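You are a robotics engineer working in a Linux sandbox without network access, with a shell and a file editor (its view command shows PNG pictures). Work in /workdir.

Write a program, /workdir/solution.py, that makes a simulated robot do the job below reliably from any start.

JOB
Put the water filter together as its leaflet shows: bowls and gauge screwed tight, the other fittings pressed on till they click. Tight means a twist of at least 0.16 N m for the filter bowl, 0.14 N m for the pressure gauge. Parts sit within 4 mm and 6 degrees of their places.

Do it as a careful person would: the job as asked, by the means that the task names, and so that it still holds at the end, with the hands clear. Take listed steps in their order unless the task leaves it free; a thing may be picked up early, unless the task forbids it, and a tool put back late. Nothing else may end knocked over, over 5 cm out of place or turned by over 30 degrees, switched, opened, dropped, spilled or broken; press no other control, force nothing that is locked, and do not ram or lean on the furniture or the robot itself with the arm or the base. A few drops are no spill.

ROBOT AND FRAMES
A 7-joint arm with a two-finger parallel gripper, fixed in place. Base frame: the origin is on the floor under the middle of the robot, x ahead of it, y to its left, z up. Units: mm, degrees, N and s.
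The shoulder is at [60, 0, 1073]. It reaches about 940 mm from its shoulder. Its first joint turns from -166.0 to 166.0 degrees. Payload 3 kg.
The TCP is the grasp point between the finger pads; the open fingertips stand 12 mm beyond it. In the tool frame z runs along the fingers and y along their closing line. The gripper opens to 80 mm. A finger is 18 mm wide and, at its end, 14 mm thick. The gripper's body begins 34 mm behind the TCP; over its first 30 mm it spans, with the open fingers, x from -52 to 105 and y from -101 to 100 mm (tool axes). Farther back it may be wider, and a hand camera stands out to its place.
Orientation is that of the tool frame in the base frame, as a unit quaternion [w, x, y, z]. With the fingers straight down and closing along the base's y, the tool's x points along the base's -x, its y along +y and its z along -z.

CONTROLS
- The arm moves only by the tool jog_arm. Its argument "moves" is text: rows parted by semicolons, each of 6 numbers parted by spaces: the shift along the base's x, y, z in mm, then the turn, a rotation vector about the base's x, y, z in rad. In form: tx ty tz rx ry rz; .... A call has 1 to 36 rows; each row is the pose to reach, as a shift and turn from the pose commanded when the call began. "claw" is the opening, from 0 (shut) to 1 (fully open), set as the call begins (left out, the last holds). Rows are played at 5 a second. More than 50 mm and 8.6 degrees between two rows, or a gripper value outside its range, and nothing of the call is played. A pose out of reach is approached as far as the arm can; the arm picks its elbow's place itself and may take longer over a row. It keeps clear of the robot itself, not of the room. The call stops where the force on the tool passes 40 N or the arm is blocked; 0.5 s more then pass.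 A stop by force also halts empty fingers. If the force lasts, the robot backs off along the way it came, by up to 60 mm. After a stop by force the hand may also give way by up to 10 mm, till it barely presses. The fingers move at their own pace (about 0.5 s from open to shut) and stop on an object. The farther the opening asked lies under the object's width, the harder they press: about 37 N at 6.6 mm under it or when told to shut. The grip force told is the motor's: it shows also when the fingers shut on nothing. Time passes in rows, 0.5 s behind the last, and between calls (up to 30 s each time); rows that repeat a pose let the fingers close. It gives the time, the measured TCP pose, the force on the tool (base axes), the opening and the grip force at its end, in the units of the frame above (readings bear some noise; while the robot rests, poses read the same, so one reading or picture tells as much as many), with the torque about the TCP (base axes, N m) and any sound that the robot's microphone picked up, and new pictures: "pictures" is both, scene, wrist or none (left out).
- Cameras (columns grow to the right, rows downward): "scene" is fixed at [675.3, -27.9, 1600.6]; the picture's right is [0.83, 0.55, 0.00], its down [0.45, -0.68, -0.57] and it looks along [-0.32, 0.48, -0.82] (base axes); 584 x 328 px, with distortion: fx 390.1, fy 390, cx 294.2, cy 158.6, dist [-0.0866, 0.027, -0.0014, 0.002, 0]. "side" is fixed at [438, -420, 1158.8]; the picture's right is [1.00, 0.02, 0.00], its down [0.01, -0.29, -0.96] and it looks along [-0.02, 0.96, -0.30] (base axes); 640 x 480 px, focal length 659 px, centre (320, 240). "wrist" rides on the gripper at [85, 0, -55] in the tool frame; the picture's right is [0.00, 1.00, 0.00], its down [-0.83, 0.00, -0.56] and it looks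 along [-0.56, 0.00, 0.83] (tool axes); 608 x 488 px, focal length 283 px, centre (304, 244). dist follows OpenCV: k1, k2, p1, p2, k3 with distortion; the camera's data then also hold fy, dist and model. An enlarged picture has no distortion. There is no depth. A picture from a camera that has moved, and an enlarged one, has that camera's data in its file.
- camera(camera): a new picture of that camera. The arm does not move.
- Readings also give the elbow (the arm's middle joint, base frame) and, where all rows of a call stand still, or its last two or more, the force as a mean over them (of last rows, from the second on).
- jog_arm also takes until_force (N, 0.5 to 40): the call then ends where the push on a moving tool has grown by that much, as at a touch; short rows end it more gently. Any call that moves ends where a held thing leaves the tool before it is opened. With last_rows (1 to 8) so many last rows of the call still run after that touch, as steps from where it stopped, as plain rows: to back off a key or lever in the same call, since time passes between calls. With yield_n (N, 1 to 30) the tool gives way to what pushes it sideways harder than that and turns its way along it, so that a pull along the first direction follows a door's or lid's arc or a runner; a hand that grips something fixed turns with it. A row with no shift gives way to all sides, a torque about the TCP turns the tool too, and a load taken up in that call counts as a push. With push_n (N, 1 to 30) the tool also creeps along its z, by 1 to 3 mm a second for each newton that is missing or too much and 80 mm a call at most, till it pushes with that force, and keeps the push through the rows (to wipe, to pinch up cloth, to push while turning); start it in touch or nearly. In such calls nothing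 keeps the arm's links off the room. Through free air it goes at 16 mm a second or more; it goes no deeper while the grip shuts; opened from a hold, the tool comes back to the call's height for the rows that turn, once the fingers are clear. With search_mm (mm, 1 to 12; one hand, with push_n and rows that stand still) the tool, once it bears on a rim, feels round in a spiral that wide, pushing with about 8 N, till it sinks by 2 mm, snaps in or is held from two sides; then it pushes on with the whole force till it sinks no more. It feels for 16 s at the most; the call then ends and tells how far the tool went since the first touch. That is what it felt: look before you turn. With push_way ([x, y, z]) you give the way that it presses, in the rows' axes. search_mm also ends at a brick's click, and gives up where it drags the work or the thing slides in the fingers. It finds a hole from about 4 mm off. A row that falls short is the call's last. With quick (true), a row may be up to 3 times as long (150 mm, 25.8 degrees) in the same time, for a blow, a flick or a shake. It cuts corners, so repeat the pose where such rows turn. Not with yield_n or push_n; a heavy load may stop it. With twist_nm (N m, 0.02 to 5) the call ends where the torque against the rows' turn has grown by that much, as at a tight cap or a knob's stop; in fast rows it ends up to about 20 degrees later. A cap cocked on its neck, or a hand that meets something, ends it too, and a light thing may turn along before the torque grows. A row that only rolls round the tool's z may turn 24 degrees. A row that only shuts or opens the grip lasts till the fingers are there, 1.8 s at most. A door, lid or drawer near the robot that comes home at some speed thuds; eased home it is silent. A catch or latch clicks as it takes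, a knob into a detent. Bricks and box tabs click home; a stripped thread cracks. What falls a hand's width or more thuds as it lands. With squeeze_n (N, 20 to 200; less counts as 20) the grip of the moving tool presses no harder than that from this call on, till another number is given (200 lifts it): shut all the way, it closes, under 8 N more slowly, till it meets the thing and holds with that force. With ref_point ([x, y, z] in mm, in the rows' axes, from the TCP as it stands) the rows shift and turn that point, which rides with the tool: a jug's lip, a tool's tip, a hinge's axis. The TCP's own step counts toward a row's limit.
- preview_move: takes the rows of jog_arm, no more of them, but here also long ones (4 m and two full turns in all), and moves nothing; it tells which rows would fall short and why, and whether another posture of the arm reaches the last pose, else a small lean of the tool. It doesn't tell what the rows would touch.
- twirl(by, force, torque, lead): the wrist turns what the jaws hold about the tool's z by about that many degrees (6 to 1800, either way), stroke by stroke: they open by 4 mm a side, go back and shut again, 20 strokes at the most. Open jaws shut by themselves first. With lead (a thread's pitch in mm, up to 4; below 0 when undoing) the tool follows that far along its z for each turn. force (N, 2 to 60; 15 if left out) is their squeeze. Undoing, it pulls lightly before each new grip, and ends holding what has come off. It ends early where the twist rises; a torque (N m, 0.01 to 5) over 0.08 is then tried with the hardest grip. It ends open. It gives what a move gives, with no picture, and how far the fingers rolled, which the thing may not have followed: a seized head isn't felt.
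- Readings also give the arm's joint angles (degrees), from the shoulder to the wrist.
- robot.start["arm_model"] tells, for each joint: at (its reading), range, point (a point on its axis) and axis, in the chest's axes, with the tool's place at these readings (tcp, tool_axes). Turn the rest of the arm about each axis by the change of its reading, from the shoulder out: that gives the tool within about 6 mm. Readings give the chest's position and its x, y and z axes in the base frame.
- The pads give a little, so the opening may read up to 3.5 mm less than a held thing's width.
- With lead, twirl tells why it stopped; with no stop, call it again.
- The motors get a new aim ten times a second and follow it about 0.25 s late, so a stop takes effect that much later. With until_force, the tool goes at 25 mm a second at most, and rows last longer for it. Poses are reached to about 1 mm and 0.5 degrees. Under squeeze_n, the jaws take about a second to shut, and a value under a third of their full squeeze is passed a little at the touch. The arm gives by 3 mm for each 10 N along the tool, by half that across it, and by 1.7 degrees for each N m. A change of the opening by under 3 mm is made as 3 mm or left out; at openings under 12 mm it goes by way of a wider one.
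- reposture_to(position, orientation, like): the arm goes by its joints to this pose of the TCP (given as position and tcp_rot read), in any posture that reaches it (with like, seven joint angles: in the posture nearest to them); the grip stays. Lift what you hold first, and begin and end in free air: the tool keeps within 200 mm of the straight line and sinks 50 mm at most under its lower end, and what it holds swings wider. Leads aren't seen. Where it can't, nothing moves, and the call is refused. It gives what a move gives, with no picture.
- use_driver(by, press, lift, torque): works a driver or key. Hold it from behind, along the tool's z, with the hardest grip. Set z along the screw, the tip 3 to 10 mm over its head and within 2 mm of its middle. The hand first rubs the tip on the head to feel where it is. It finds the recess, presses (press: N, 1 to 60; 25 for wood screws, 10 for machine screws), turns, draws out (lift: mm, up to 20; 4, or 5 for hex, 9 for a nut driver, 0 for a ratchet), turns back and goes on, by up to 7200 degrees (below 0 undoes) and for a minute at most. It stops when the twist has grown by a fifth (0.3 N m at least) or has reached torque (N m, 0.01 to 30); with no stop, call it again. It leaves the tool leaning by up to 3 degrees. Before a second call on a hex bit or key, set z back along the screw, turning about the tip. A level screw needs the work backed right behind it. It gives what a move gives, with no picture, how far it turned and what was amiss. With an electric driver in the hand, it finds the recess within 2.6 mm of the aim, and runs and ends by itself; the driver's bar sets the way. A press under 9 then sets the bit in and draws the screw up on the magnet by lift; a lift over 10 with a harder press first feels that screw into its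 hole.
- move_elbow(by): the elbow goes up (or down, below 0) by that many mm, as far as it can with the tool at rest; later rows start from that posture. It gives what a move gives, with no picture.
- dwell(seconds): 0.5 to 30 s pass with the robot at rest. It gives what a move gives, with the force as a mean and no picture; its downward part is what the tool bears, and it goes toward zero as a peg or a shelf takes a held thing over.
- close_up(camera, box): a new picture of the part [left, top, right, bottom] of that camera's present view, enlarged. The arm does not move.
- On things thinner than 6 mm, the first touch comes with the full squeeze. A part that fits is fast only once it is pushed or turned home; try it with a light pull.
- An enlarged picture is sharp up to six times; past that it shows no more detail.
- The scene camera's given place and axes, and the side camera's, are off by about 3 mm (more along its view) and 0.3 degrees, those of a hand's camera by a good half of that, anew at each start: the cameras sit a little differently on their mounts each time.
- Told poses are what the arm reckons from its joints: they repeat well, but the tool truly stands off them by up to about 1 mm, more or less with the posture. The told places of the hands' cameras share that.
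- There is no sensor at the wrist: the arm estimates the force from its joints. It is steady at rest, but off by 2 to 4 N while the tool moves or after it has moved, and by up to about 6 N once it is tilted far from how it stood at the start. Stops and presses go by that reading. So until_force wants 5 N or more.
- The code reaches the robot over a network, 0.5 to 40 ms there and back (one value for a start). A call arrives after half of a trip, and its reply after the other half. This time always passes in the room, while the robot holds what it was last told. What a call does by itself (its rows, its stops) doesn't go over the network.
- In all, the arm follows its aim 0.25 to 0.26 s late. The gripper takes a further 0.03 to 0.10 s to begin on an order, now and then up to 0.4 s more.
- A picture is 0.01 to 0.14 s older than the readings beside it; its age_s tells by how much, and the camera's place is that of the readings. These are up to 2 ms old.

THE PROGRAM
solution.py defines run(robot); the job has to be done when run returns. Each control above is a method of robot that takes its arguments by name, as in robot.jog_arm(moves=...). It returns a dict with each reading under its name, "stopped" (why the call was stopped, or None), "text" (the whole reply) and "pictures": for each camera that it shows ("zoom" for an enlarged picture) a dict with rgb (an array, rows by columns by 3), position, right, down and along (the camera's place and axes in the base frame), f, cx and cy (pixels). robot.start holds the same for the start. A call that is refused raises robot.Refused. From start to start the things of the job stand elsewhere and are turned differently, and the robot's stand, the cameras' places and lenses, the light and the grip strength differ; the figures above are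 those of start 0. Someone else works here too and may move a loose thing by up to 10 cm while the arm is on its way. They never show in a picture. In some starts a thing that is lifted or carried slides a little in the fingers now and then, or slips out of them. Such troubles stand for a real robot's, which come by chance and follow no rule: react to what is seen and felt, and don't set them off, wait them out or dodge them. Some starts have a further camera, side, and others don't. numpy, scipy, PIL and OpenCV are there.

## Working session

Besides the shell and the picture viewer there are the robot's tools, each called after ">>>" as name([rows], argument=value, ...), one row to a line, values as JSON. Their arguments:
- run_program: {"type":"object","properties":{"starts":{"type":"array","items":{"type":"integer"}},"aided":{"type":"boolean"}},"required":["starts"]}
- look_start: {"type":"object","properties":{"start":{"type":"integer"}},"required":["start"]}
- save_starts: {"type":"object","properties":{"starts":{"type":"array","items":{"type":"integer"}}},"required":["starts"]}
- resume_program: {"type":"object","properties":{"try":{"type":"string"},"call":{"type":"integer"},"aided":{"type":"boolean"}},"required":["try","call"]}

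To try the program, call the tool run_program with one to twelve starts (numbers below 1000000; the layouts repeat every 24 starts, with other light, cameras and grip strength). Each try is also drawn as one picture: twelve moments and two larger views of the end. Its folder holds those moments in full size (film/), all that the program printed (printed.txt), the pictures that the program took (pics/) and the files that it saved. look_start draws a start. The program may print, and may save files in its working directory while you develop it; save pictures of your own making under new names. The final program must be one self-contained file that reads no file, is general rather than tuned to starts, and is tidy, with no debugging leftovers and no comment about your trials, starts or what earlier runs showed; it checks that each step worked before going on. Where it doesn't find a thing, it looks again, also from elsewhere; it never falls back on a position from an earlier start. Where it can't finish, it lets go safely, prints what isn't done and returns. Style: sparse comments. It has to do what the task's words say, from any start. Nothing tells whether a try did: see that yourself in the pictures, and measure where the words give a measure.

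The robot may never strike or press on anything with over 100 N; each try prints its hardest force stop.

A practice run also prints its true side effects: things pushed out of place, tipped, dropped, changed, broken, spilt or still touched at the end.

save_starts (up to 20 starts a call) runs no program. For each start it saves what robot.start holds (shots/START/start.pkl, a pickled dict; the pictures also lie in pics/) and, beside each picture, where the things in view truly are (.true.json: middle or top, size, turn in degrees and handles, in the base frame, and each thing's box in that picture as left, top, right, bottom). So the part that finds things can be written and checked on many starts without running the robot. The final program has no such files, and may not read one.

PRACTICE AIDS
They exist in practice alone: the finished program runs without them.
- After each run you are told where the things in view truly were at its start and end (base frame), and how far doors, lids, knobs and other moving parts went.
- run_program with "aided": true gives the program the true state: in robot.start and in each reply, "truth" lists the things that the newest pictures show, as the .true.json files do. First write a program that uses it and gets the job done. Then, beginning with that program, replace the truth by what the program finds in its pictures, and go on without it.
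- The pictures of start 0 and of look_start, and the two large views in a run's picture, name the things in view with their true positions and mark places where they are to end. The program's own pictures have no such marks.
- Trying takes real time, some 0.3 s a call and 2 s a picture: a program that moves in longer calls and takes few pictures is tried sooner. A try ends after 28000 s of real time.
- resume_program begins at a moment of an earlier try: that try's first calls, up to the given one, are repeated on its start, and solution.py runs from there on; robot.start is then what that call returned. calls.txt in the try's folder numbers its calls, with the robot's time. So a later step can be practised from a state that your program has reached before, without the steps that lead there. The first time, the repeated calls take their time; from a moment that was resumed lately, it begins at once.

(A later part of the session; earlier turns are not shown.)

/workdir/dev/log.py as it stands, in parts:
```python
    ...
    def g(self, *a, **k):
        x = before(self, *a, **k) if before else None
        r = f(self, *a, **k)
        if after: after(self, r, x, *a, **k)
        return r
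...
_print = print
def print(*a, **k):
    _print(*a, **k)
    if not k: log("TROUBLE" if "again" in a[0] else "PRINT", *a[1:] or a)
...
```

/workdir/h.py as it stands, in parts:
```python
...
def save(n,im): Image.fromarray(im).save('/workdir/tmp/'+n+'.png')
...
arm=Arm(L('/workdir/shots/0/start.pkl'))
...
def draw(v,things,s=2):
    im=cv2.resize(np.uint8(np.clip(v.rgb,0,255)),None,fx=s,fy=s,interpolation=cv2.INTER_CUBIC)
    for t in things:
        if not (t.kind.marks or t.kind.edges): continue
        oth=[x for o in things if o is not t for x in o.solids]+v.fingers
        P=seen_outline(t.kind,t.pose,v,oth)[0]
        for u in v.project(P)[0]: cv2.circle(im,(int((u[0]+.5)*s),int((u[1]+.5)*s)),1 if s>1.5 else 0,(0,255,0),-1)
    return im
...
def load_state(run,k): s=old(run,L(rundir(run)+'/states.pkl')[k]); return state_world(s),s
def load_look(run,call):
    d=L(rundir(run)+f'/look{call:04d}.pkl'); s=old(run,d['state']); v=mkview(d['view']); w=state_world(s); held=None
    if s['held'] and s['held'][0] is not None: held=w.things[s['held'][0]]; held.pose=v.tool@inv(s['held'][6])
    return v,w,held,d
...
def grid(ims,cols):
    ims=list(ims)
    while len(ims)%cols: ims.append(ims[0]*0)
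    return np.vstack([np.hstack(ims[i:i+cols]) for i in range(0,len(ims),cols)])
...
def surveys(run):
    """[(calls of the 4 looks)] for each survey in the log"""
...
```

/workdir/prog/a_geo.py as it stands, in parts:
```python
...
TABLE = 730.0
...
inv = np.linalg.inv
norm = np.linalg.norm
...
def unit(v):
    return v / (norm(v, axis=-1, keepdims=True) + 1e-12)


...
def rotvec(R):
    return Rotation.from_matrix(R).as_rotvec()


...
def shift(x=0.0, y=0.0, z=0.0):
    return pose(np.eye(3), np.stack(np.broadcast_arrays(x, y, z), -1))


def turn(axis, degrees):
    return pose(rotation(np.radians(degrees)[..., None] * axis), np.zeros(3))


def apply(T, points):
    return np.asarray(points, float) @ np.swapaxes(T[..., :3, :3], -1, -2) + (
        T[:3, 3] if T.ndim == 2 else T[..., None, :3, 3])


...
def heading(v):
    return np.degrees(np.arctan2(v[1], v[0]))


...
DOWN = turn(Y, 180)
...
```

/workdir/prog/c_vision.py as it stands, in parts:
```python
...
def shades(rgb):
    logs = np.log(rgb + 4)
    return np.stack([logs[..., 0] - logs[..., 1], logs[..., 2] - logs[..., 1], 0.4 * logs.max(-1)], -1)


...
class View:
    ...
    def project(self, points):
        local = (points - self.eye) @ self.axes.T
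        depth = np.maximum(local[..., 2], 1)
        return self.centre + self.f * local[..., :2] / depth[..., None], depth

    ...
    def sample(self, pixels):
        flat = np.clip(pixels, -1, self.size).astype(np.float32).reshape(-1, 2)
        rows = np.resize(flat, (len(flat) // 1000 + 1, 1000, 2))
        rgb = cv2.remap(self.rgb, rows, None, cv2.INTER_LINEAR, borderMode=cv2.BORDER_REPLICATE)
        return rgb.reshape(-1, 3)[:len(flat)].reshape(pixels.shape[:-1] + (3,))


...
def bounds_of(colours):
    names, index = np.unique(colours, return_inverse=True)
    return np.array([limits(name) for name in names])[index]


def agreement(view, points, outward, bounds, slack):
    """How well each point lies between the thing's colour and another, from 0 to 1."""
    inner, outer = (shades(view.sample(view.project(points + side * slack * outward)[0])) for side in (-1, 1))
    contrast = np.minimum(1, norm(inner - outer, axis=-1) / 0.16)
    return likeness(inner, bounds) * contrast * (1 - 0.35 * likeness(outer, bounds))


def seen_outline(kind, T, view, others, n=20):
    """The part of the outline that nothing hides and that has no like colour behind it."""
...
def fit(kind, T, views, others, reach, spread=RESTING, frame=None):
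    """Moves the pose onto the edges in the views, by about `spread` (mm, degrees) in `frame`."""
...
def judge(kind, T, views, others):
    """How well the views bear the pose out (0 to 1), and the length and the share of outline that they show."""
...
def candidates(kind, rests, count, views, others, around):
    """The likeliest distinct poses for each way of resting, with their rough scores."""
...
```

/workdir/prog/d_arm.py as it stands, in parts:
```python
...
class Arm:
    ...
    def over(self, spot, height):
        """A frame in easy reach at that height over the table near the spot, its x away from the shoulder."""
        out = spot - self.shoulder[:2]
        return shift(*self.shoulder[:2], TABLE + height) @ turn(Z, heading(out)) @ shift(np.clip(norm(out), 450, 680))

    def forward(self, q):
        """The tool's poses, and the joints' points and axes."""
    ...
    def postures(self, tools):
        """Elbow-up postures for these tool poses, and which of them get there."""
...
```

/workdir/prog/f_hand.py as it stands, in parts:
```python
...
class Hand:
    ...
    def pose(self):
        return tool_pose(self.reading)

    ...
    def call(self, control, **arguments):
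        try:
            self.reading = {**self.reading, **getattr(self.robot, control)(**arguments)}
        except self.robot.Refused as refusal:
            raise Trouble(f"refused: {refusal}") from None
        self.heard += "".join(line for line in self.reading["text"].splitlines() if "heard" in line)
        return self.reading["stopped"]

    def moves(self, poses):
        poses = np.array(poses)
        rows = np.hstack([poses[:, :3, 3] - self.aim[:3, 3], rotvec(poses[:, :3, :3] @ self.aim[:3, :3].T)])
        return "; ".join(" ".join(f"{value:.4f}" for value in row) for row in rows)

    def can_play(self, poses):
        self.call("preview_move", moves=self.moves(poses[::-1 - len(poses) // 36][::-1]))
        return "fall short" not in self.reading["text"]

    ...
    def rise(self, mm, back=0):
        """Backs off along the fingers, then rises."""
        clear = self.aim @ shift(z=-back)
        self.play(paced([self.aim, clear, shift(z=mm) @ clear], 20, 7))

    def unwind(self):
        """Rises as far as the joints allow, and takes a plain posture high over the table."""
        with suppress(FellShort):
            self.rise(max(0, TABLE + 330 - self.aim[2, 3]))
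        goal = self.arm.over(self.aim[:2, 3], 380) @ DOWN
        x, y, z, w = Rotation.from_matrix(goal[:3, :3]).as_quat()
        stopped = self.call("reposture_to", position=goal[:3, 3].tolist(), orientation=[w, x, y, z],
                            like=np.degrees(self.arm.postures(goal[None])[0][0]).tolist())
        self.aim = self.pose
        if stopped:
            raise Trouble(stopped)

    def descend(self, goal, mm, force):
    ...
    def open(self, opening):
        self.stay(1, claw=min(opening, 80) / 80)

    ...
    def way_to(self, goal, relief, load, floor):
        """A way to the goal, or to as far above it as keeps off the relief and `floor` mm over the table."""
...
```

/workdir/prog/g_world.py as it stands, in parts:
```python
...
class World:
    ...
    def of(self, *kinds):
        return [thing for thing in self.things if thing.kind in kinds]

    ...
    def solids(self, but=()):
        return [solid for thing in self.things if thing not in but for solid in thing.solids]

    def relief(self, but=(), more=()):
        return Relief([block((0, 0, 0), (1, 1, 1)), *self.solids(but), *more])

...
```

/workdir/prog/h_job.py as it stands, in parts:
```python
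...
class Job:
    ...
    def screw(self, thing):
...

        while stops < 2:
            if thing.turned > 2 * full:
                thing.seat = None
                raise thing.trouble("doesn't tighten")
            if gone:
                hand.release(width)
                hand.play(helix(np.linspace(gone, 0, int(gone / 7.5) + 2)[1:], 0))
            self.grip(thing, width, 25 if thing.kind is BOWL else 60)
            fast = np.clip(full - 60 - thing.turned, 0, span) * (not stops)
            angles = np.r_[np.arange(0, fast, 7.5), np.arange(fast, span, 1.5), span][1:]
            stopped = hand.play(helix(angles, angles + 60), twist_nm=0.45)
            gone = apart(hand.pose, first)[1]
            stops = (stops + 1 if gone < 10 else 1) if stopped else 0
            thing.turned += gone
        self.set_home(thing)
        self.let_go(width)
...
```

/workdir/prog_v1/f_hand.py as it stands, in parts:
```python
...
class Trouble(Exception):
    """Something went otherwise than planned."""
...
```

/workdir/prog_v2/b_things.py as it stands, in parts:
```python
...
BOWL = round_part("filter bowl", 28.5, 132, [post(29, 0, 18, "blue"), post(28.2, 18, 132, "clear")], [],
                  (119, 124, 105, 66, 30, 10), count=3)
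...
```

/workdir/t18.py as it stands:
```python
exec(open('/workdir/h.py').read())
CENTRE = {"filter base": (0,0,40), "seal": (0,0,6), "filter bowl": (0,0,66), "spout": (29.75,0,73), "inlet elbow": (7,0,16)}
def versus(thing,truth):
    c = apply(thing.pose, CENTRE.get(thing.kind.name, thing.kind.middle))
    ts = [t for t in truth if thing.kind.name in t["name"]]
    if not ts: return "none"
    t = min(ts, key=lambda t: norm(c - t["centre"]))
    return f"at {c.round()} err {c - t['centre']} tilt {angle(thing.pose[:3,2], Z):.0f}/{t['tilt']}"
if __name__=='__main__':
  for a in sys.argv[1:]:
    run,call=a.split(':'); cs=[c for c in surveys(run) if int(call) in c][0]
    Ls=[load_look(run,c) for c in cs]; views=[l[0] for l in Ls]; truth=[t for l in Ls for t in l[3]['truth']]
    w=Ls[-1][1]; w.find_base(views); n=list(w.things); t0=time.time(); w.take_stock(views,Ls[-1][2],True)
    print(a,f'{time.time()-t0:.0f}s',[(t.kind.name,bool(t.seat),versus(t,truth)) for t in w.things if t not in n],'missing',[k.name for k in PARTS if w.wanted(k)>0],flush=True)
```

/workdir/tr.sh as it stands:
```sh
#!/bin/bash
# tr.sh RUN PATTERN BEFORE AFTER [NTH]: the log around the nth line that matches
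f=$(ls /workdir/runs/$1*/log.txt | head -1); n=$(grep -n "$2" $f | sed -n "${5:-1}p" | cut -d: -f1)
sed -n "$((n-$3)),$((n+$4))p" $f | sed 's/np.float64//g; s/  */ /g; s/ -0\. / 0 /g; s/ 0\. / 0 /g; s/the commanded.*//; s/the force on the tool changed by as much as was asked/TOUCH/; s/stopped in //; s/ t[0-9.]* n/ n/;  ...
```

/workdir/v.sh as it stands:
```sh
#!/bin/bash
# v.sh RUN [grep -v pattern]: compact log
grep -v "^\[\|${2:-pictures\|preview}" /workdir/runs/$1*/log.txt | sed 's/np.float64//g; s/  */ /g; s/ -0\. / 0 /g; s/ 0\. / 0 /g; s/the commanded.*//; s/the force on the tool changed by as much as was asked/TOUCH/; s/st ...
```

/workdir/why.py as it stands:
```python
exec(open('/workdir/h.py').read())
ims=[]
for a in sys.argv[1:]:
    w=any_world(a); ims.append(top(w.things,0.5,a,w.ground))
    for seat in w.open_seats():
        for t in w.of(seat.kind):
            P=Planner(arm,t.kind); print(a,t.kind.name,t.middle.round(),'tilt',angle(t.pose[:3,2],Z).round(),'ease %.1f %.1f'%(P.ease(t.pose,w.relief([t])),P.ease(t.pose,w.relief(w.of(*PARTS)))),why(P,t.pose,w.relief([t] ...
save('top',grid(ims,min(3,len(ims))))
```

>>> run_program(starts=[75,76,79,82,83,84], aided=true)

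```text
start 75: the program ran to its end; ended at 636 s after 281 calls; force stops 0; side effects: none; picture: runs/035_start75/film.png
truly, at the start (base frame, mm): filter base middle [467.0, 596.0, 770.0], turned -48.0 degrees; cartridge seal middle [353.0, 790.0, 736.0], turned 53.0 degrees; sediment cartridge middle [328.0, 544.0, 777.0], turned -52.0 degrees; cartridge seal middle [298.0, 668.0, 736.0], turned -164.0 degrees; carbon cartridge middle [511.0, 766.0, 777.0], turned -124.0 degrees; cartridge seal middle [292.0, 484.0, 736.0], turned 152.0 degrees; ceramic cartridge middle [239.0, 706.0, 777.0], turned -136.0 degrees; filter bowl middle [699.0, 540.0, 758.0], turned 121.0 degrees; filter bowl middle [666.0, 398.0, 758.0], turned -64.0 degrees; filter bowl middle [604.0, 323.0, 796.0], turned 38.0 degrees; inlet elbow middle [251.0, 598.0, 740.0], turned -63.0 degrees; pressure gauge middle [165.0, 592.0, 744.0], turned 99.0 degrees; drain cap middle [538.0, 418.0, 740.0], turned 50.0 degrees; tap knob middle [354.0, 443.0, 742.0], turned -99.0 degrees; filter spout middle [475.0, 310.0, 815.0], turned -59.0 degrees; spout holder middle [473.0, 313.0, 743.0], turned -59.0 degrees
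truly, at the end (base frame, mm): filter base middle [466.0, 595.0, 770.0], turned -48.0 degrees; cartridge seal middle [466.0, 665.0, 768.0], turned 59.0 degrees; sediment cartridge middle [328.0, 545.0, 777.0], turned -52.0 degrees; cartridge seal middle [428.0, 675.0, 784.0], turned 164.0 degrees; carbon cartridge middle [157.0, 670.0, 777.0], turned 145.0 degrees; cartridge seal middle [339.0, 539.0, 831.0], turned 175.0 degrees; ceramic cartridge middle [239.0, 706.0, 777.0], turned -136.0 degrees; filter bowl middle [699.0, 540.0, 758.0], turned 121.0 degrees; filter bowl middle [666.0, 398.0, 758.0], turned -64.0 degrees; filter bowl middle [604.0, 323.0, 796.0], turned 38.0 degrees; inlet elbow middle [251.0, 598.0, 740.0], turned -63.0 degrees; pressure gauge middle [165.0, 592.0, 744.0], turned 99.0 degrees; drain cap middle [538.0, 418.0, 740.0], turned 50.0 degrees; tap knob middle [354.0, 443.0, 742.0], turned -99.0 degrees; filter spout middle [475.0, 310.0, 815.0], turned -59.0 degrees
Looking again: not to be seen: filter bowl
Looking again: PROVOKED drop of seal at row 8/18 z 134
Looking again: not to be seen: seal
Looking again: PROVOKED drop of seal at row 14/15 z 121
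Looking again: not to be seen: seal
Looking again: not to be seen: seal
Looking again: no way to fit the seal
Looking again: no way to fit the seal
Looking again: no way to fit the seal
Looking again: no way to fit the seal
Looking again: no way to fit the seal
Looking again: no way to fit the seal
Looking again: no way to fit the seal
Looking again: no way to fit the seal
Not done: seal, seal, sediment cartridge, carbon cartridge, ceramic cartridge, filter bowl, filter bowl, filter bowl, pressure gauge, drain cap, tap knob, inlet elbow, spout

start 76: the program ran to its end; ended at 1368 s after 651 calls; force stops 0; side effects: none; picture: runs/035_start76/film.png
truly, at the start (base frame, mm): filter base middle [354.0, 573.0, 770.0], turned -45.0 degrees; cartridge seal middle [336.0, 762.0, 736.0], turned 57.0 degrees; sediment cartridge middle [72.0, 584.0, 777.0], turned 58.0 degrees; cartridge seal middle [39.0, 669.0, 736.0], turned -52.0 degrees; carbon cartridge middle [159.0, 775.0, 777.0], turned 80.0 degrees; cartridge seal middle [186.0, 638.0, 736.0], turned 128.0 degrees; ceramic cartridge middle [293.0, 449.0, 777.0], turned -138.0 degrees; filter bowl middle [535.0, 561.0, 758.0], turned -110.0 degrees; filter bowl middle [448.0, 675.0, 758.0], turned 156.0 degrees; filter bowl middle [636.0, 480.0, 758.0], turned 9.0 degrees; inlet elbow middle [206.0, 516.0, 740.0], turned -129.0 degrees; pressure gauge middle [142.0, 699.0, 744.0], turned 3.0 degrees; drain cap middle [385.0, 373.0, 740.0], turned 161.0 degrees; tap knob middle [519.0, 436.0, 742.0], turned -44.0 degrees; filter spout middle [355.0, 303.0, 815.0], turned -47.0 degrees; spout holder middle [353.0, 306.0, 743.0], turned -47.0 degrees
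truly, at the end (base frame, mm): filter base middle [353.0, 572.0, 770.0], turned -44.0 degrees; cartridge seal middle [432.0, 531.0, 784.0], turned -47.0 degrees; sediment cartridge middle [311.0, 649.0, 837.0], turned -30.0 degrees; cartridge seal middle [371.0, 591.0, 784.0], turned 8.0 degrees; carbon cartridge middle [371.0, 590.0, 837.0], turned 35.0 degrees; cartridge seal middle [311.0, 649.0, 784.0], turned 83.0 degrees; ceramic cartridge middle [432.0, 531.0, 837.0], turned -122.0 degrees; filter bowl middle [311.0, 650.0, 828.0], turned 8.0 degrees; filter bowl middle [372.0, 590.0, 828.0], turned 23.0 degrees; filter bowl middle [432.0, 531.0, 828.0], turned -7.0 degrees; inlet elbow middle [245.0, 619.0, 778.0], turned -44.0 degrees; pressure gauge middle [287.0, 578.0, 776.0], turned -161.0 degrees; drain cap middle [324.0, 542.0, 772.0], turned -19.0 degrees; tap knob middle [361.0, 505.0, 774.0], turned 150.0 degrees; filter spout middle [419.0, 448.0, 836.0], turned -45.0 degrees; spout holder middle [353.0, 306.0, 743.0], turned -48.0 degrees
Looking again: not to be seen: filter bowl
Looking again: not to be seen: filter bowl
Looking again: not to be seen: filter bowl
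Looking again: PROVOKED drop of filter bowl at row 2/22 z 78
The filter is put together.

start 79: the program ran to its end; ended at 867 s after 356 calls; force stops 0; side effects: wf carbon on the floor; picture: runs/035_start79/film.png
truly, at the start (base frame, mm): filter base middle [495.0, 502.0, 770.0], turned -45.0 degrees; cartridge seal middle [550.0, 626.0, 736.0], turned 116.0 degrees; sediment cartridge middle [300.0, 655.0, 777.0], turned 177.0 degrees; cartridge seal middle [448.0, 306.0, 736.0], turned 37.0 degrees; carbon cartridge middle [295.0, 554.0, 777.0], turned -23.0 degrees; cartridge seal middle [413.0, 746.0, 736.0], turned -48.0 degrees; ceramic cartridge middle [226.0, 455.0, 777.0], turned 108.0 degrees; filter bowl middle [739.0, 412.0, 758.0], turned 125.0 degrees; filter bowl middle [677.0, 320.0, 758.0], turned -174.0 degrees; filter bowl middle [596.0, 240.0, 758.0], turned 131.0 degrees; inlet elbow middle [400.0, 391.0, 740.0], turned 38.0 degrees; pressure gauge middle [405.0, 683.0, 744.0], turned 66.0 degrees; drain cap middle [330.0, 440.0, 740.0], turned 99.0 degrees; tap knob middle [626.0, 542.0, 742.0], turned -144.0 degrees; filter spout middle [496.0, 195.0, 815.0], turned -54.0 degrees; jar lid middle [173.0, 683.0, 738.0], turned 45.0 degrees
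truly, at the end (base frame, mm): filter base middle [494.0, 498.0, 770.0], turned -45.0 degrees; cartridge seal middle [452.0, 577.0, 784.0], turned -169.0 degrees; sediment cartridge middle [453.0, 577.0, 837.0], turned 86.0 degrees; cartridge seal middle [571.0, 456.0, 784.0], turned 96.0 degrees; carbon cartridge middle [-1139.0, -802.0, 19.0], turned -123.0 degrees; cartridge seal middle [512.0, 516.0, 784.0], turned -123.0 degrees; ceramic cartridge middle [572.0, 456.0, 837.0], turned -178.0 degrees; filter bowl middle [739.0, 412.0, 758.0], turned 125.0 degrees; filter bowl middle [677.0, 320.0, 758.0], turned -174.0 degrees; filter bowl middle [596.0, 240.0, 758.0], turned 131.0 degrees; inlet elbow middle [400.0, 391.0, 740.0], turned 38.0 degrees; pressure gauge middle [405.0, 683.0, 744.0], turned 66.0 degrees; drain cap middle [330.0, 440.0, 740.0], turned 99.0 degrees; tap knob middle [457.0, 329.0, 742.0], turned 112.0 degrees; filter spout middle [496.0, 195.0, 815.0], turned -54.0 degrees
Looking again: stopped in row 8: the held thing left the tool; the commanded pose is now the measured one
Looking again: PROVOKED drop of carbon cartridge at row 8/21 z 149
Looking again: not to be seen: carbon cartridge
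Looking again: the carbon cartridge isn't where it was
Looking again: no way to fit the carbon cartridge
Looking again: the carbon cartridge isn't where it was
Looking again: no way to fit the carbon cartridge
Looking again: no way to fit the carbon cartridge
Looking again: the carbon cartridge isn't where it was
Looking again: the carbon cartridge isn't where it was
Looking again: the carbon cartridge wasn't caught
Looking again: no way to fit the carbon cartridge
Not done: carbon cartridge, filter bowl, filter bowl, filter bowl, pressure gauge, drain cap, tap knob, inlet elbow, spout

start 82: the program ran to its end; ended at 379 s after 205 calls; force stops 0; side effects: none; picture: runs/035_start82/film.png
truly, at the start (base frame, mm): filter base middle [492.0, 476.0, 770.0], turned 47.0 degrees; cartridge seal middle [322.0, 641.0, 736.0], turned 65.0 degrees; sediment cartridge middle [143.0, 542.0, 777.0], turned -172.0 degrees; cartridge seal middle [480.0, 715.0, 736.0], turned -171.0 degrees; carbon cartridge middle [413.0, 773.0, 777.0], turned 147.0 degrees; cartridge seal middle [504.0, 317.0, 736.0], turned 36.0 degrees; ceramic cartridge middle [337.0, 749.0, 777.0], turned 20.0 degrees; filter bowl middle [758.0, 430.0, 758.0], turned -179.0 degrees; filter bowl middle [637.0, 440.0, 758.0], turned 46.0 degrees; filter bowl middle [613.0, 235.0, 758.0], turned 92.0 degrees; inlet elbow middle [361.0, 579.0, 740.0], turned 180.0 degrees; pressure gauge middle [281.0, 508.0, 744.0], turned -99.0 degrees; drain cap middle [411.0, 223.0, 740.0], turned 115.0 degrees; tap knob middle [663.0, 298.0, 742.0], turned 169.0 degrees; filter spout middle [489.0, 240.0, 815.0], turned -45.0 degrees; spout holder middle [486.0, 242.0, 743.0], turned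 -45.0 degrees
truly, at the end (base frame, mm): filter base middle [491.0, 473.0, 770.0], turned 47.0 degrees; cartridge seal middle [413.0, 429.0, 784.0], turned -8.0 degrees; sediment cartridge middle [319.0, 564.0, 749.0], turned -180.0 degrees; cartridge seal middle [472.0, 491.0, 784.0], turned -111.0 degrees; carbon cartridge middle [413.0, 774.0, 777.0], turned 147.0 degrees; cartridge seal middle [530.0, 553.0, 784.0], turned 64.0 degrees; ceramic cartridge middle [323.0, 661.0, 749.0], turned -9.0 degrees; filter bowl middle [758.0, 430.0, 758.0], turned -179.0 degrees; filter bowl middle [637.0, 440.0, 758.0], turned 46.0 degrees; filter bowl middle [613.0, 235.0, 758.0], turned 92.0 degrees; inlet elbow middle [361.0, 579.0, 740.0], turned 180.0 degrees; pressure gauge middle [281.0, 508.0, 744.0], turned -99.0 degrees; drain cap middle [411.0, 223.0, 740.0], turned 115.0 degrees; tap knob middle [663.0, 298.0, 742.0], turned 169.0 degrees; filter spout middle [489.0, 240.0, 815.0], turned -45.0 degrees; jar lid middle [300.0, 810.0, 738.0], turned 45.0 degrees
Looking again: PROVOKED drop of seal at row 2/22 z 119
Looking again: PROVOKED drop of seal at row 13/16 z 311
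Looking again: PROVOKED drop of sediment cartridge at row 18/26 z 151
Looking again: PROVOKED drop of ceramic cartridge at row 3/17 z 127
Looking again: refused: it found no way there; nothing moved
Looking again: refused: it found no way there; nothing moved
Looking again: refused: it found no way there; nothing moved
Looking again: refused: it found no way there; nothing moved
Looking again: refused: it found no way there; nothing moved
Looking again: refused: it found no way there; nothing moved
Looking again: refused: it found no way there; nothing moved
Looking again: refused: it found no way there; nothing moved
Looking again: refused: it found no way there; nothing moved
Looking again: refused: it found no way there; nothing moved
Not done: sediment cartridge, carbon cartridge, ceramic cartridge, filter bowl, filter bowl, filter bowl, pressure gauge, drain cap, tap knob, inlet elbow, spout

start 83: the program ran to its end; ended at 1734 s after 838 calls; force stops 1, the hardest at 40 N; side effects: none; picture: runs/035_start83/film.png
truly, at the start (base frame, mm): filter base middle [460.0, 537.0, 770.0], turned -45.0 degrees; cartridge seal middle [225.0, 540.0, 736.0], turned -36.0 degrees; sediment cartridge middle [305.0, 634.0, 777.0], turned -77.0 degrees; cartridge seal middle [276.0, 496.0, 736.0], turned 0.0 degrees; carbon cartridge middle [363.0, 791.0, 777.0], turned 83.0 degrees; cartridge seal middle [226.0, 647.0, 736.0], turned -133.0 degrees; ceramic cartridge middle [413.0, 421.0, 777.0], turned 38.0 degrees; filter bowl middle [629.0, 554.0, 758.0], turned 114.0 degrees; filter bowl middle [651.0, 403.0, 758.0], turned 40.0 degrees; filter bowl middle [545.0, 325.0, 758.0], turned 151.0 degrees; inlet elbow middle [420.0,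 725.0, 740.0], turned -141.0 degrees; pressure gauge middle [289.0, 382.0, 744.0], turned -107.0 degrees; drain cap middle [382.0, 362.0, 740.0], turned -3.0 degrees; tap knob middle [549.0, 641.0, 742.0], turned -132.0 degrees; filter spout middle [426.0, 253.0, 815.0], turned -45.0 degrees; jar lid middle [137.0, 718.0, 738.0], turned 45.0 degrees
truly, at the end (base frame, mm): filter base middle [456.0, 535.0, 770.0], turned -45.0 degrees; cartridge seal middle [414.0, 612.0, 784.0], turned -96.0 degrees; sediment cartridge middle [414.0, 612.0, 837.0], turned 103.0 degrees; cartridge seal middle [475.0, 553.0, 784.0], turned -1.0 degrees; carbon cartridge middle [475.0, 553.0, 837.0], turned 38.0 degrees; cartridge seal middle [535.0, 493.0, 784.0], turned -148.0 degrees; ceramic cartridge middle [535.0, 494.0, 837.0], turned -67.0 degrees; filter bowl middle [535.0, 493.0, 828.0], turned -40.0 degrees; filter bowl middle [414.0, 613.0, 828.0], turned 165.0 degrees; filter bowl middle [475.0, 553.0, 828.0], turned -23.0 degrees; inlet elbow middle [348.0, 583.0, 778.0], turned -44.0 degrees; pressure gauge middle [390.0, 541.0, 776.0], turned 102.0 degrees; drain cap middle [427.0, 505.0, 772.0], turned 147.0 degrees; tap knob middle [464.0, 468.0, 774.0], turned 34.0 degrees; filter spout middle [522.0, 411.0, 836.0], turned -44.0 degrees; spout holder middle [423.0, 256.0, 743.0], turned -45.0 degrees
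Looking again: PROVOKED drop of seal at row 2/18 z 83
Looking again: PROVOKED drop of sediment cartridge at row 2/19 z 122
Looking again: PROVOKED drop of tap knob at row 5/16 z 155
Looking again: PROVOKED drop of sediment cartridge at row 9/19 z 141
Looking again: PROVOKED drop of sediment cartridge at row 2/19 z 122
Looking again: stopped in row 1: the force on the tool passed its limit at 40 N (the readings are from after the stop); the commanded pose is now the measured one
The filter is put together.

start 84: the program ran to its end; ended at 646 s after 298 calls; force stops 0; side effects: wf carbon on the floor; picture: runs/035_start84/film.png
truly, at the start (base frame, mm): filter base middle [404.0, 468.0, 770.0], turned -43.0 degrees; cartridge seal middle [254.0, 336.0, 736.0], turned 154.0 degrees; sediment cartridge middle [98.0, 590.0, 777.0], turned 115.0 degrees; cartridge seal middle [302.0, 671.0, 736.0], turned 155.0 degrees; carbon cartridge middle [230.0, 607.0, 777.0], turned -133.0 degrees; cartridge seal middle [180.0, 490.0, 736.0], turned -22.0 degrees; ceramic cartridge middle [501.0, 620.0, 777.0], turned -126.0 degrees; filter bowl middle [673.0, 421.0, 758.0], turned 178.0 degrees; filter bowl middle [552.0, 567.0, 758.0], turned -5.0 degrees; filter bowl middle [535.0, 323.0, 758.0], turned 50.0 degrees; inlet elbow middle [158.0, 646.0, 740.0], turned -46.0 degrees; pressure gauge middle [420.0, 668.0, 744.0], turned 141.0 degrees; drain cap middle [186.0, 403.0, 740.0], turned 90.0 degrees; tap knob middle [255.0, 443.0, 742.0], turned 124.0 degrees; filter spout middle [388.0, 281.0, 815.0], turned -34.0 degrees; jar lid middle [102.0, 683.0, 738.0], turned 45.0 degrees
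truly, at the end (base frame, mm): filter base middle [404.0, 468.0, 770.0], turned -43.0 degrees; cartridge seal middle [421.0, 487.0, 784.0], turned -69.0 degrees; sediment cartridge middle [359.0, 545.0, 837.0], turned -18.0 degrees; cartridge seal middle [359.0, 545.0, 784.0], turned 38.0 degrees; carbon cartridge middle [-71.0, 518.0, 19.0], turned 145.0 degrees; cartridge seal middle [483.0, 429.0, 784.0], turned -35.0 degrees; ceramic cartridge middle [484.0, 430.0, 837.0], turned -124.0 degrees; filter bowl middle [673.0, 421.0, 758.0], turned 178.0 degrees; filter bowl middle [552.0, 567.0, 758.0], turned -5.0 degrees; filter bowl middle [535.0, 323.0, 758.0], turned 50.0 degrees; inlet elbow middle [158.0, 646.0, 740.0], turned -46.0 degrees; pressure gauge middle [420.0, 668.0, 744.0], turned 141.0 degrees; drain cap middle [186.0, 403.0, 740.0], turned 90.0 degrees; tap knob middle [255.0, 443.0, 742.0], turned 124.0 degrees; filter spout middle [388.0, 281.0, 815.0], turned -34.0 degrees; spout holder middle [385.0, 283.0, 743.0], turned -34.0 degrees
Looking again: PROVOKED drop of seal at row 3/12 z 86
Looking again: PROVOKED drop of carbon cartridge at row 5/12 z 257
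Looking again: not to be seen: carbon cartridge
Looking again: not to be seen: carbon cartridge
Looking again: the carbon cartridge isn't where it was
Looking again: the carbon cartridge isn't where it was
Looking again: no way to fit the carbon cartridge
Looking again: no way to fit the carbon cartridge
Looking again: the carbon cartridge isn't where it was
Looking again: no way to fit the carbon cartridge
Looking again: no way to fit the carbon cartridge
Looking again: no way to fit the carbon cartridge
Not done: carbon cartridge, filter bowl, filter bowl, filter bowl, pressure gauge, drain cap, tap knob, inlet elbow, spout
```

```bash
cd /workdir && ./v.sh 035_start75 "^    #\|follow filter base" | head -32 | cut -c1-120; echo; ./v.sh 035_start76 "^    #\|follow filter base" | head -12 | cut -c1-120; echo; ./tr.sh 035_start82 "refused" 4 0; W=170 ./tr.sh 035_start83 "passed its limit" 3 0;  python3 why.py 035_start75:$(grep "^\[" runs/035_start75/log.txt | tail -1 | sed 's/\[//; s/\].*//')
```

```text
survey
 PREVIEW would fall short: row 30 31 32 33 34 (row 30: joint 7 at its end (1 is at the shoulder); short by 1.0 mm and 55
TROUBLE not to be seen: filter bowl
survey
 missing [] leaflets 1
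take seal at [290.3 483.7 736. ] -> seat cost 1.1 lean 77 grip 1
 PREVIEW would fall short: row 28 29 30 31 (row 28: joint 5 6 at its end (1 is at the shoulder); short by 2.0 mm and 34.
 follow seal True score 0.91 share 1.00 moved [ 1.8 0 -0. ] 0.0 err [ 0.1 -0.3 0 ] tilt 0.0/0 yaw 0.0/152.0
deliver seal seat
TROUBLE PROVOKED drop of seal at row 8/18 z 134
survey
 fit seat seal score 0.00>0.00 share 3.83 by [-0. 0.2 3.3] [-0. 0 0.] err [130.5 8.6 51.3] tilt 0.0/0 yaw -48.2/-164.0
TROUBLE not to be seen: seal
survey
 fit seat seal score 0.00>0.00 share 3.71 by [0.1 0.2 2.8] [-0. 0 -0.] err [130.8 8.6 50.8] tilt 0.0/0 yaw -48.2/-164.0
 missing [seal] leaflets 1
take seal at [297.6 667.7 736. ] -> seat cost 2.1 lean 1414 grip 0
 follow seal True score 0.91 share 1.00 moved [-0.1 1.5 0 ] 0.0 err [-0.5 1.2 0 ] tilt 0.0/0 yaw -0.0/-164.0
deliver seal seat
 in hand: err [-0.7 1.1 0.3] tilt 0.3/0 yaw 101.9/164.0
 fit seat seal score 0.89>0.89 share 0.85 by [-0.9 0.2 -0.7] [-0.1 -0.2 0 ] err [-0.7 2.3 -0.7] tilt 0.3/0 yaw -47.7/164
take seal at [352.1 789.3 736. ] -> seat cost 2.5 lean 2222 grip 1
 follow seal True score 0.91 share 1.00 moved [ 0.6 1.7 0 ] 0.0 err [-0.3 1. 0 ] tilt 0.0/0 yaw 0.0/53.0
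deliver seal seat
TROUBLE PROVOKED drop of seal at row 14/15 z 121
survey
TROUBLE not to be seen: seal
survey
 fit seat seal score 0.00>0.00 share 3.86 by [-0.2 0.2 4.3] [-0. 0 -0.] err [ 18.3 -52.4 20.3] tilt 0.0/180 yaw -47.7/59
TROUBLE not to be seen: seal
survey
 missing [] leaflets 1

survey
 PREVIEW would fall short: row 28 29 30 31 32 33 34 (row 28: the arm would meet the robots body; short by 1.0 mm and 80.
TROUBLE not to be seen: filter bowl
survey
TROUBLE not to be seen: filter bowl
survey
TROUBLE not to be seen: filter bowl
survey
 missing [] leaflets 1
take seal at [184.3 639.3 736. ] -> seat cost 0.5 lean 00 grip 0
 follow seal True score 0.91 share 1.00 moved [ 0.4 -1.1 0 ] 0.0 err [-1.4 0.3 0 ] tilt 0.0/0 yaw -0.0/128.0
deliver seal seat

[27] call 178 cpu 96
deliver carbon cartridge seat
 PREVIEW would fall short: row 16 17 18 19 20 21 (row 16: joint 7 at its end (1 is at the shoulder); short by 6.0 mm and 115.0 degrees;
 #180 n13 {} p[410.8 772.5 1059.7] F[0.2 -0.5 -3.4] Tz0.13 w38.6 g33 q[61 51 11 50 -13 58 -169] 
TROUBLE refused: it found no way there; nothing moved
 #656 n7 {twist_nm: 0.45} p[390.0 541.3 783.3] F[1.8 1.1 -2.1] Tz-0.4 w29.9 g38 q[105 51 -41 114 42 16 24] 
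 #657 n1 {claw: (0.5)} p[388.4 541.8 783.2] F[-1.9 2.2 -1.0] Tz-0.33 w39.8 g0 q[105 51 -41 114 42 16 24] 
 #658 n8 {} p[389.6 541.0 784.1] F[-1.9 0.9 -2.1] Tz-0.17 w39.8 g0 q[60 38 3 119 34 1 -40] 
 #659 n4 {claw: 0 squeeze_n: 60} p[389.8 540.7 783.8] F[-2.2 1.3 -1.0] Tz-0.17 w29.9 g38 q[60 38 3 119 34 1 -40] row 1: the force on the tool passed its limit at 40 N (th
035_start75:45 seal [467. 664. 771.] tilt 52.0 ease inf inf ik 576/1800 lean 3-92 tipT 576 bodyT 526 ownT 466 ownB 466 links 463 tips 0 body 0  | seat 0.7 ik 3386/7200 lean 0-90 tipT 3386 bodyT 2966 ownT 2966 ownB 2966 links 2884 tips 1033 body 806  base r 719 a 13
035_start75:45 seal [ 333. 1089.  745.] tilt 90.0 ease inf inf no ik | seat 0.7 ik 3386/7200 lean 0-90 tipT 3386 bodyT 2966 ownT 2966 ownB 2966 links 2884 tips 1021 body 806  base r 719 a 13
```

```bash
cd /workdir && python3 - <<'E'
def sub(f, a, b):
    s=open('prog/'+f).read(); assert s.count(a)==1,(f,a,s.count(a)); open('prog/'+f,'w').write(s.replace(a,b))
sub('f_hand.py','''        poses = np.array(poses)
        rows = np.hstack([poses[:, :3, 3] - self.aim[:3, 3], rotvec(poses[:, :3, :3] @ self.aim[:3, :3].T)])
        return "; ".join(" ".join(f"{value:.4f}" for value in row) for row in rows)
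''','''        """The poses as rows, with turns that count on past half a circle."""
        rows, last = [], np.zeros(3)
        for T in poses:
            short = rotvec(T[:3, :3] @ self.aim[:3, :3].T)
            last = min(short, short - 2 * np.pi * unit(short), key=lambda vector: norm(vector - last))
            rows.append(" ".join(f"{value:.4f}" for value in (*(T - self.aim)[:3, 3], *last)))
        return "; ".join(rows)
''')
sub('h_job.py','25 if thing.kind is BOWL else 60','25 if thing.kind is BOWL else 30')
E
python3 resume.py 035_start82 27; cat > dev/x.py <<'E'
def run(robot):
    job = Job(robot); hand = job.hand
    m = job.held; load = apply(inv(m.grasp), m.thing.kind.skin)
    way = hand.way_to(shift(z=30) @ m.target @ m.grasp, job.world.relief([m.thing]), load, 40)
    _print(hand.can_play(way), hand.reading["text"][:200])
    hand.rise(TABLE + 330 - hand.aim[2, 3])
    for height, yaw, r in ((380, 0, 1), (380, 120, 1), (480, 0, 1), (480, 120, 1), (380, 120, 0.7)):
        goal = hand.arm.over(hand.aim[:2, 3] * r, height) @ turn(Z, yaw) @ DOWN
        q = hand.arm.postures(goal[None])[0][0]; now = np.radians(hand.reading["joint angles"])
        P = hand.arm.forward(np.linspace(now, q, 7))[0][:, :3, 3]
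        x, y, z, w = Rotation.from_matrix(goal[:3, :3]).as_quat()
        try:
            robot.reposture_to(position=goal[:3, 3].tolist(), orientation=[w, x, y, z], like=np.degrees(q).tolist()); _print("ok", height, yaw); break
        except robot.Refused as e: _print(height, yaw, e, np.degrees(q), P[:, 2])
E
./build.sh dev/log.py dev/_resume.py dev/x.py; export OMP_NUM_THREADS=1; python3 - <<'E'
exec(open('/workdir/t18.py').read().split("if __name__")[0])
for run in ('035_start75','035_start76'):
  for cs in surveys(run)[:2 if '75' in run else 4]:
    Ls=[load_look(run,c) for c in cs]; views=[l[0] for l in Ls]; truth=[t for l in Ls for t in l[3]['truth']]
    w=load_state(run,8)[0]; print(run,cs,end=' ')
    for b in w.of(BOWL):
        o=w.solids([b]); T=fit(BOWL,b.pose,views,o,6); print(T[:2,3].round(),np.round(judge(BOWL,T,views,o),2)[[0,2]].tolist(),end=' ')
    print()
E
```

```text
call 178
035_start75 [8, 11, 14, 17] [731. 482.] [0.97, 2.96] [635. 456.] [0.76, 2.83] [604. 322.] [0.46, 2.65] 
035_start75 [23, 26, 29, 32] [731. 482.] [0.95, 2.95] [635. 456.] [0.71, 2.83] [604. 322.] [0.4, 2.65] 
035_start76 [7, 10, 13, 16] [556. 625.] [0.84, 3.37] [507. 651.] [0.67, 3.46] [569. 474.] [0.63, 2.59] 
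035_start76 [22, 25, 28, 31] [556. 625.] [0.9, 3.37] [507. 651.] [0.86, 3.46] [569. 474.] [0.6, 2.59] 
035_start76 [37, 40, 43, 46] [556. 625.] [0.9, 3.36] [507. 651.] [0.86, 3.47] [569. 474.] [0.57, 2.61] 
035_start76 [52, 55, 58, 61] [556. 625.] [0.89, 3.34] [507. 650.] [0.84, 3.45] [569. 474.] [0.56, 2.6] 
```

>>> resume_program(try="035_start82", call=178)

```text
start 82: the program ran to its end; ended at 353 s after 4 calls; force stops 0; side effects: wf carbon is still touched; picture: runs/036_start82/film.png
truly, at the start (base frame, mm): filter base middle [492.0, 476.0, 770.0], turned 47.0 degrees; cartridge seal middle [322.0, 641.0, 736.0], turned 65.0 degrees; sediment cartridge middle [143.0, 542.0, 777.0], turned -172.0 degrees; cartridge seal middle [480.0, 715.0, 736.0], turned -171.0 degrees; carbon cartridge middle [413.0, 773.0, 777.0], turned 147.0 degrees; cartridge seal middle [504.0, 317.0, 736.0], turned 36.0 degrees; ceramic cartridge middle [337.0, 749.0, 777.0], turned 20.0 degrees; filter bowl middle [758.0, 430.0, 758.0], turned -179.0 degrees; filter bowl middle [637.0, 440.0, 758.0], turned 46.0 degrees; filter bowl middle [613.0, 235.0, 758.0], turned 92.0 degrees; inlet elbow middle [361.0, 579.0, 740.0], turned 180.0 degrees; pressure gauge middle [281.0, 508.0, 744.0], turned -99.0 degrees; drain cap middle [411.0, 223.0, 740.0], turned 115.0 degrees; tap knob middle [663.0, 298.0, 742.0], turned 169.0 degrees; filter spout middle [489.0, 240.0, 815.0], turned -45.0 degrees; spout holder middle [486.0, 242.0, 743.0], turned -45.0 degrees
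truly, at the end (base frame, mm): filter base middle [491.0, 473.0, 770.0], turned 47.0 degrees; cartridge seal middle [413.0, 429.0, 784.0], turned -8.0 degrees; sediment cartridge middle [319.0, 564.0, 749.0], turned -180.0 degrees; cartridge seal middle [472.0, 491.0, 784.0], turned -111.0 degrees; carbon cartridge middle [330.0, 618.0, 1078.0], turned 93.0 degrees; cartridge seal middle [530.0, 553.0, 784.0], turned 64.0 degrees; ceramic cartridge middle [323.0, 661.0, 749.0], turned -9.0 degrees; filter bowl middle [758.0, 430.0, 758.0], turned -179.0 degrees; filter bowl middle [637.0, 440.0, 758.0], turned 46.0 degrees; filter bowl middle [613.0, 235.0, 758.0], turned 92.0 degrees; inlet elbow middle [361.0, 579.0, 740.0], turned 180.0 degrees; pressure gauge middle [281.0, 508.0, 744.0], turned -99.0 degrees; drain cap middle [411.0, 223.0, 740.0], turned 115.0 degrees; tap knob middle [663.0, 298.0, 742.0], turned 169.0 degrees; filter spout middle [489.0, 240.0, 815.0], turned -45.0 degrees; jar lid middle [236.0, 747.0, 738.0], turned 45.0 degrees
True every row is in reach
380 0 it found no way there; nothing moved [65.6 23.   0.  81.2 -0.  75.7 -0. ] [1061.2 1069.8 1078.3 1086.6 1094.8 1102.6 1110. ]
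ok 380 120
```

```bash
cd /workdir && python3 - <<'E'
def sub(f, a, b):
    s=open('prog/'+f).read(); assert s.count(a)==1,(f,a,s.count(a)); open('prog/'+f,'w').write(s.replace(a,b))
sub('f_hand.py','''        goal = self.arm.over(self.aim[:2, 3], 380) @ DOWN
        x, y, z, w = Rotation.from_matrix(goal[:3, :3]).as_quat()
        stopped = self.call("reposture_to", position=goal[:3, 3].tolist(), orientation=[w, x, y, z],
                            like=np.degrees(self.arm.postures(goal[None])[0][0]).tolist())
        self.aim = self.pose
        if stopped:
            raise Trouble(stopped)
''','''        goals = self.arm.over(self.aim[:2, 3], 380) @ turn(Z, [-60, 0, 60, 120, 180]) @ DOWN
        postures = np.degrees(self.arm.postures(goals)[0])
        for k in np.argsort(np.abs(postures[:, 6] - self.reading["joint angles"][6])):
            with suppress(Trouble):
                self.call("reposture_to", position=goals[k, :3, 3].tolist(), like=postures[k].tolist(),
                          orientation=np.roll(Rotation.from_matrix(goals[k, :3, :3]).as_quat(), 1).tolist())
                break
        self.aim = self.pose
''')
E
export OMP_NUM_THREADS=1; python3 - <<'E'
exec(open('/workdir/t18.py').read().split("if __name__")[0])
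run='035_start76'; cs=surveys(run)[0]
Ls=[load_look(run,c) for c in cs]; views=[l[0] for l in Ls]; truth=[t for l in Ls for t in l[3]['truth']]
w=load_state(run,8)[0]; o=w.solids(w.of(BOWL)); 
for T,s in candidates(BOWL,BOWL.rests,8,views,o,(w.base.pose[:2,3],520)):
    F=fit(BOWL,T,views,o,6); print(round(s,2),T[:3,3].round(),round(heading(T[:2,2])),'->',F[:2,3].round(),np.round(judge(BOWL,F,views,o)[:2],2).tolist())
print([(b.pose[:3,3].round(),round(heading(b.pose[:2,2]))) for b in w.of(BOWL)])
a=draw(views[1],w.things,1)
v,w,_,_=load_look('035_start75',26); w=load_state('035_start75',8)[0]; p=v.project(w.of(BOWL)[2].middle)[0].astype(int)
b=draw(v,w.things,2)[max(0,2*p[1]-244):,max(0,2*p[0]-200):][:488,:400]; b=cv2.copyMakeBorder(b,0,488-b.shape[0],0,0,0)
save('lk',np.hstack([a,b]))
E
```

```text
0.5 [588. 477. 730.] 0 -> [587. 475.] [0.3, 1225.8]
0.38 [626. 481. 730.] 0 -> [626. 480.] [0.34, 1166.21]
0.36 [551. 622. 730.] 0 -> [551. 621.] [0.21, 1334.68]
0.36 [604. 479. 730.] 0 -> [605. 478.] [0.32, 1190.63]
0.33 [509. 654. 730.] 0 -> [511. 656.] [0.25, 1400.66]
0.33 [267. 600. 730.] 0 -> [268. 600.] [0.19, 800.56]
0.32 [488. 663. 730.] 0 -> [488. 661.] [0.24, 1440.38]
0.31 [560. 674. 730.] 0 -> [559. 675.] [0.31, 925.78]
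0.76 [550. 628. 758.] -105 -> [556. 625.] [0.84, 1722.32]
0.65 [507. 646. 758.] 150 -> [507. 650.] [0.67, 1741.26]
0.53 [548. 629. 758.] -90 -> [551. 628.] [0.44, 1649.52]
0.53 [488. 660. 758.] -15 -> [489. 657.] [0.4, 1429.39]
0.52 [552. 632. 758.] 45 -> [556. 632.] [0.26, 731.74]
0.51 [557. 651. 758.] -105 -> [566. 649.] [0.46, 1744.01]
0.51 [581. 480. 758.] 0 -> [580. 476.] [0.42, 1293.63]
0.5 [568. 631. 758.] 105 -> [571. 630.] [0.32, 701.4]
0.41 [530. 558. 862.] 0 -> [534. 560.] [0.16, 1237.73]
0.34 [546. 595. 862.] 0 -> [545. 596.] [0.19, 1205.86]
0.33 [542. 580. 862.] 0 -> [544. 582.] [0.18, 1203.01]
0.32 [508. 655. 862.] 0 -> [509. 656.] [0.18, 1327.06]
0.31 [406. 655. 862.] 0 -> [406. 653.] [0.06, 1223.61]
0.31 [494. 566. 862.] 0 -> [495. 568.] [0.1, 1115.86]
0.31 [547. 608. 862.] 0 -> [549. 608.] [0.18, 1192.75]
0.29 [287. 581. 862.] 0 -> [291. 581.] [0.04, 813.6]
[(array([556., 625., 759.]), -110), (array([507., 650., 759.]), 156), (array([569., 474., 758.]), 7)]
```

View /workdir/tmp/lk.png

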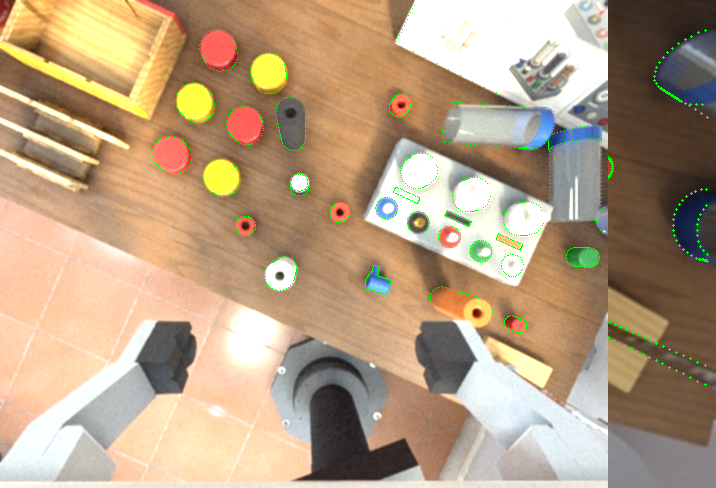

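```bash
cd /workdir && export OMP_NUM_THREADS=1; python3 - <<'E'
exec(open('/workdir/t18.py').read().split("if __name__")[0])
ims=[]
for run,k in (('035_start76',1),('035_start75',1)):
  cs=surveys(run)[k]; w=load_state(run,8)[0]; b=w.of(BOWL)[2]
  for c in cs:
    v=load_look(run,c)[0]; p=v.project(b.middle)[0].astype(int)
    im=cv2.copyMakeBorder(np.uint8(np.clip(v.rgb,0,255)),200,200,200,200,0)[p[1]+125:p[1]+275,p[0]+125:p[0]+275]
    ims.append(cv2.resize(im,(240,240),interpolation=cv2.INTER_CUBIC))
    P,O,Ln,C=seen_outline(BOWL,b.pose,v,w.solids([b])+v.fingers)
    if len(P):
      sl=np.maximum(1.2,1.6*v.project(P)[1]/v.f)[:,None]; g=agreement(v,P,O,bounds_of(C),sl); inn=shades(v.sample(v.project(P-sl*O)[0]))
      print(run,c,[(n,int(Ln[C==n].sum()),round(g[C==n].mean(),2),np.median(inn[C==n],0)[:2].round(2).tolist()) for n in ('blue','clear') if (C==n).any()])
save('lk',grid(ims,4))
E
```

```text
035_start76 22 [('blue', 169, np.float32(0.67), [-0.23999999463558197, 0.4300000071525574]), ('clear', 248, np.float32(0.6), [-0.009999999776482582, 0.03999999910593033])]
035_start76 25 [('blue', 26, np.float32(0.02), [-0.03999999910593033, 0.18000000715255737])]
035_start76 28 [('blue', 157, np.float32(0.69), [-0.28999999165534973, 0.4699999988079071]), ('clear', 276, np.float32(0.68), [0.019999999552965164, -0.009999999776482582])]
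035_start76 31 [('blue', 175, np.float32(0.66), [-0.23000000417232513, 0.41999998688697815]), ('clear', 238, np.float32(0.5), [-0.009999999776482582, 0.05999999865889549])]
035_start75 23 [('blue', 100, np.float32(0.12), [0.12999999523162842, 0.20999999344348907]), ('clear', 260, np.float32(0.24), [0.17000000178813934, -0.05999999865889549])]
035_start75 26 [('blue', 76, np.float32(0.92), [-0.28999999165534973, 0.550000011920929]), ('clear', 43, np.float32(1.0), [0.07999999821186066, 0.07999999821186066])]
035_start75 29 [('blue', 93, np.float32(0.0), [0.1599999964237213, 0.07999999821186066]), ('clear', 235, np.float32(0.31), [0.20000000298023224, -0.10000000149011612])]
035_start75 32 [('blue', 106, np.float32(0.25), [0.07999999821186066, 0.20000000298023224]), ('clear', 293, np.float32(0.32), [0.10999999940395355, 0.0])]
```

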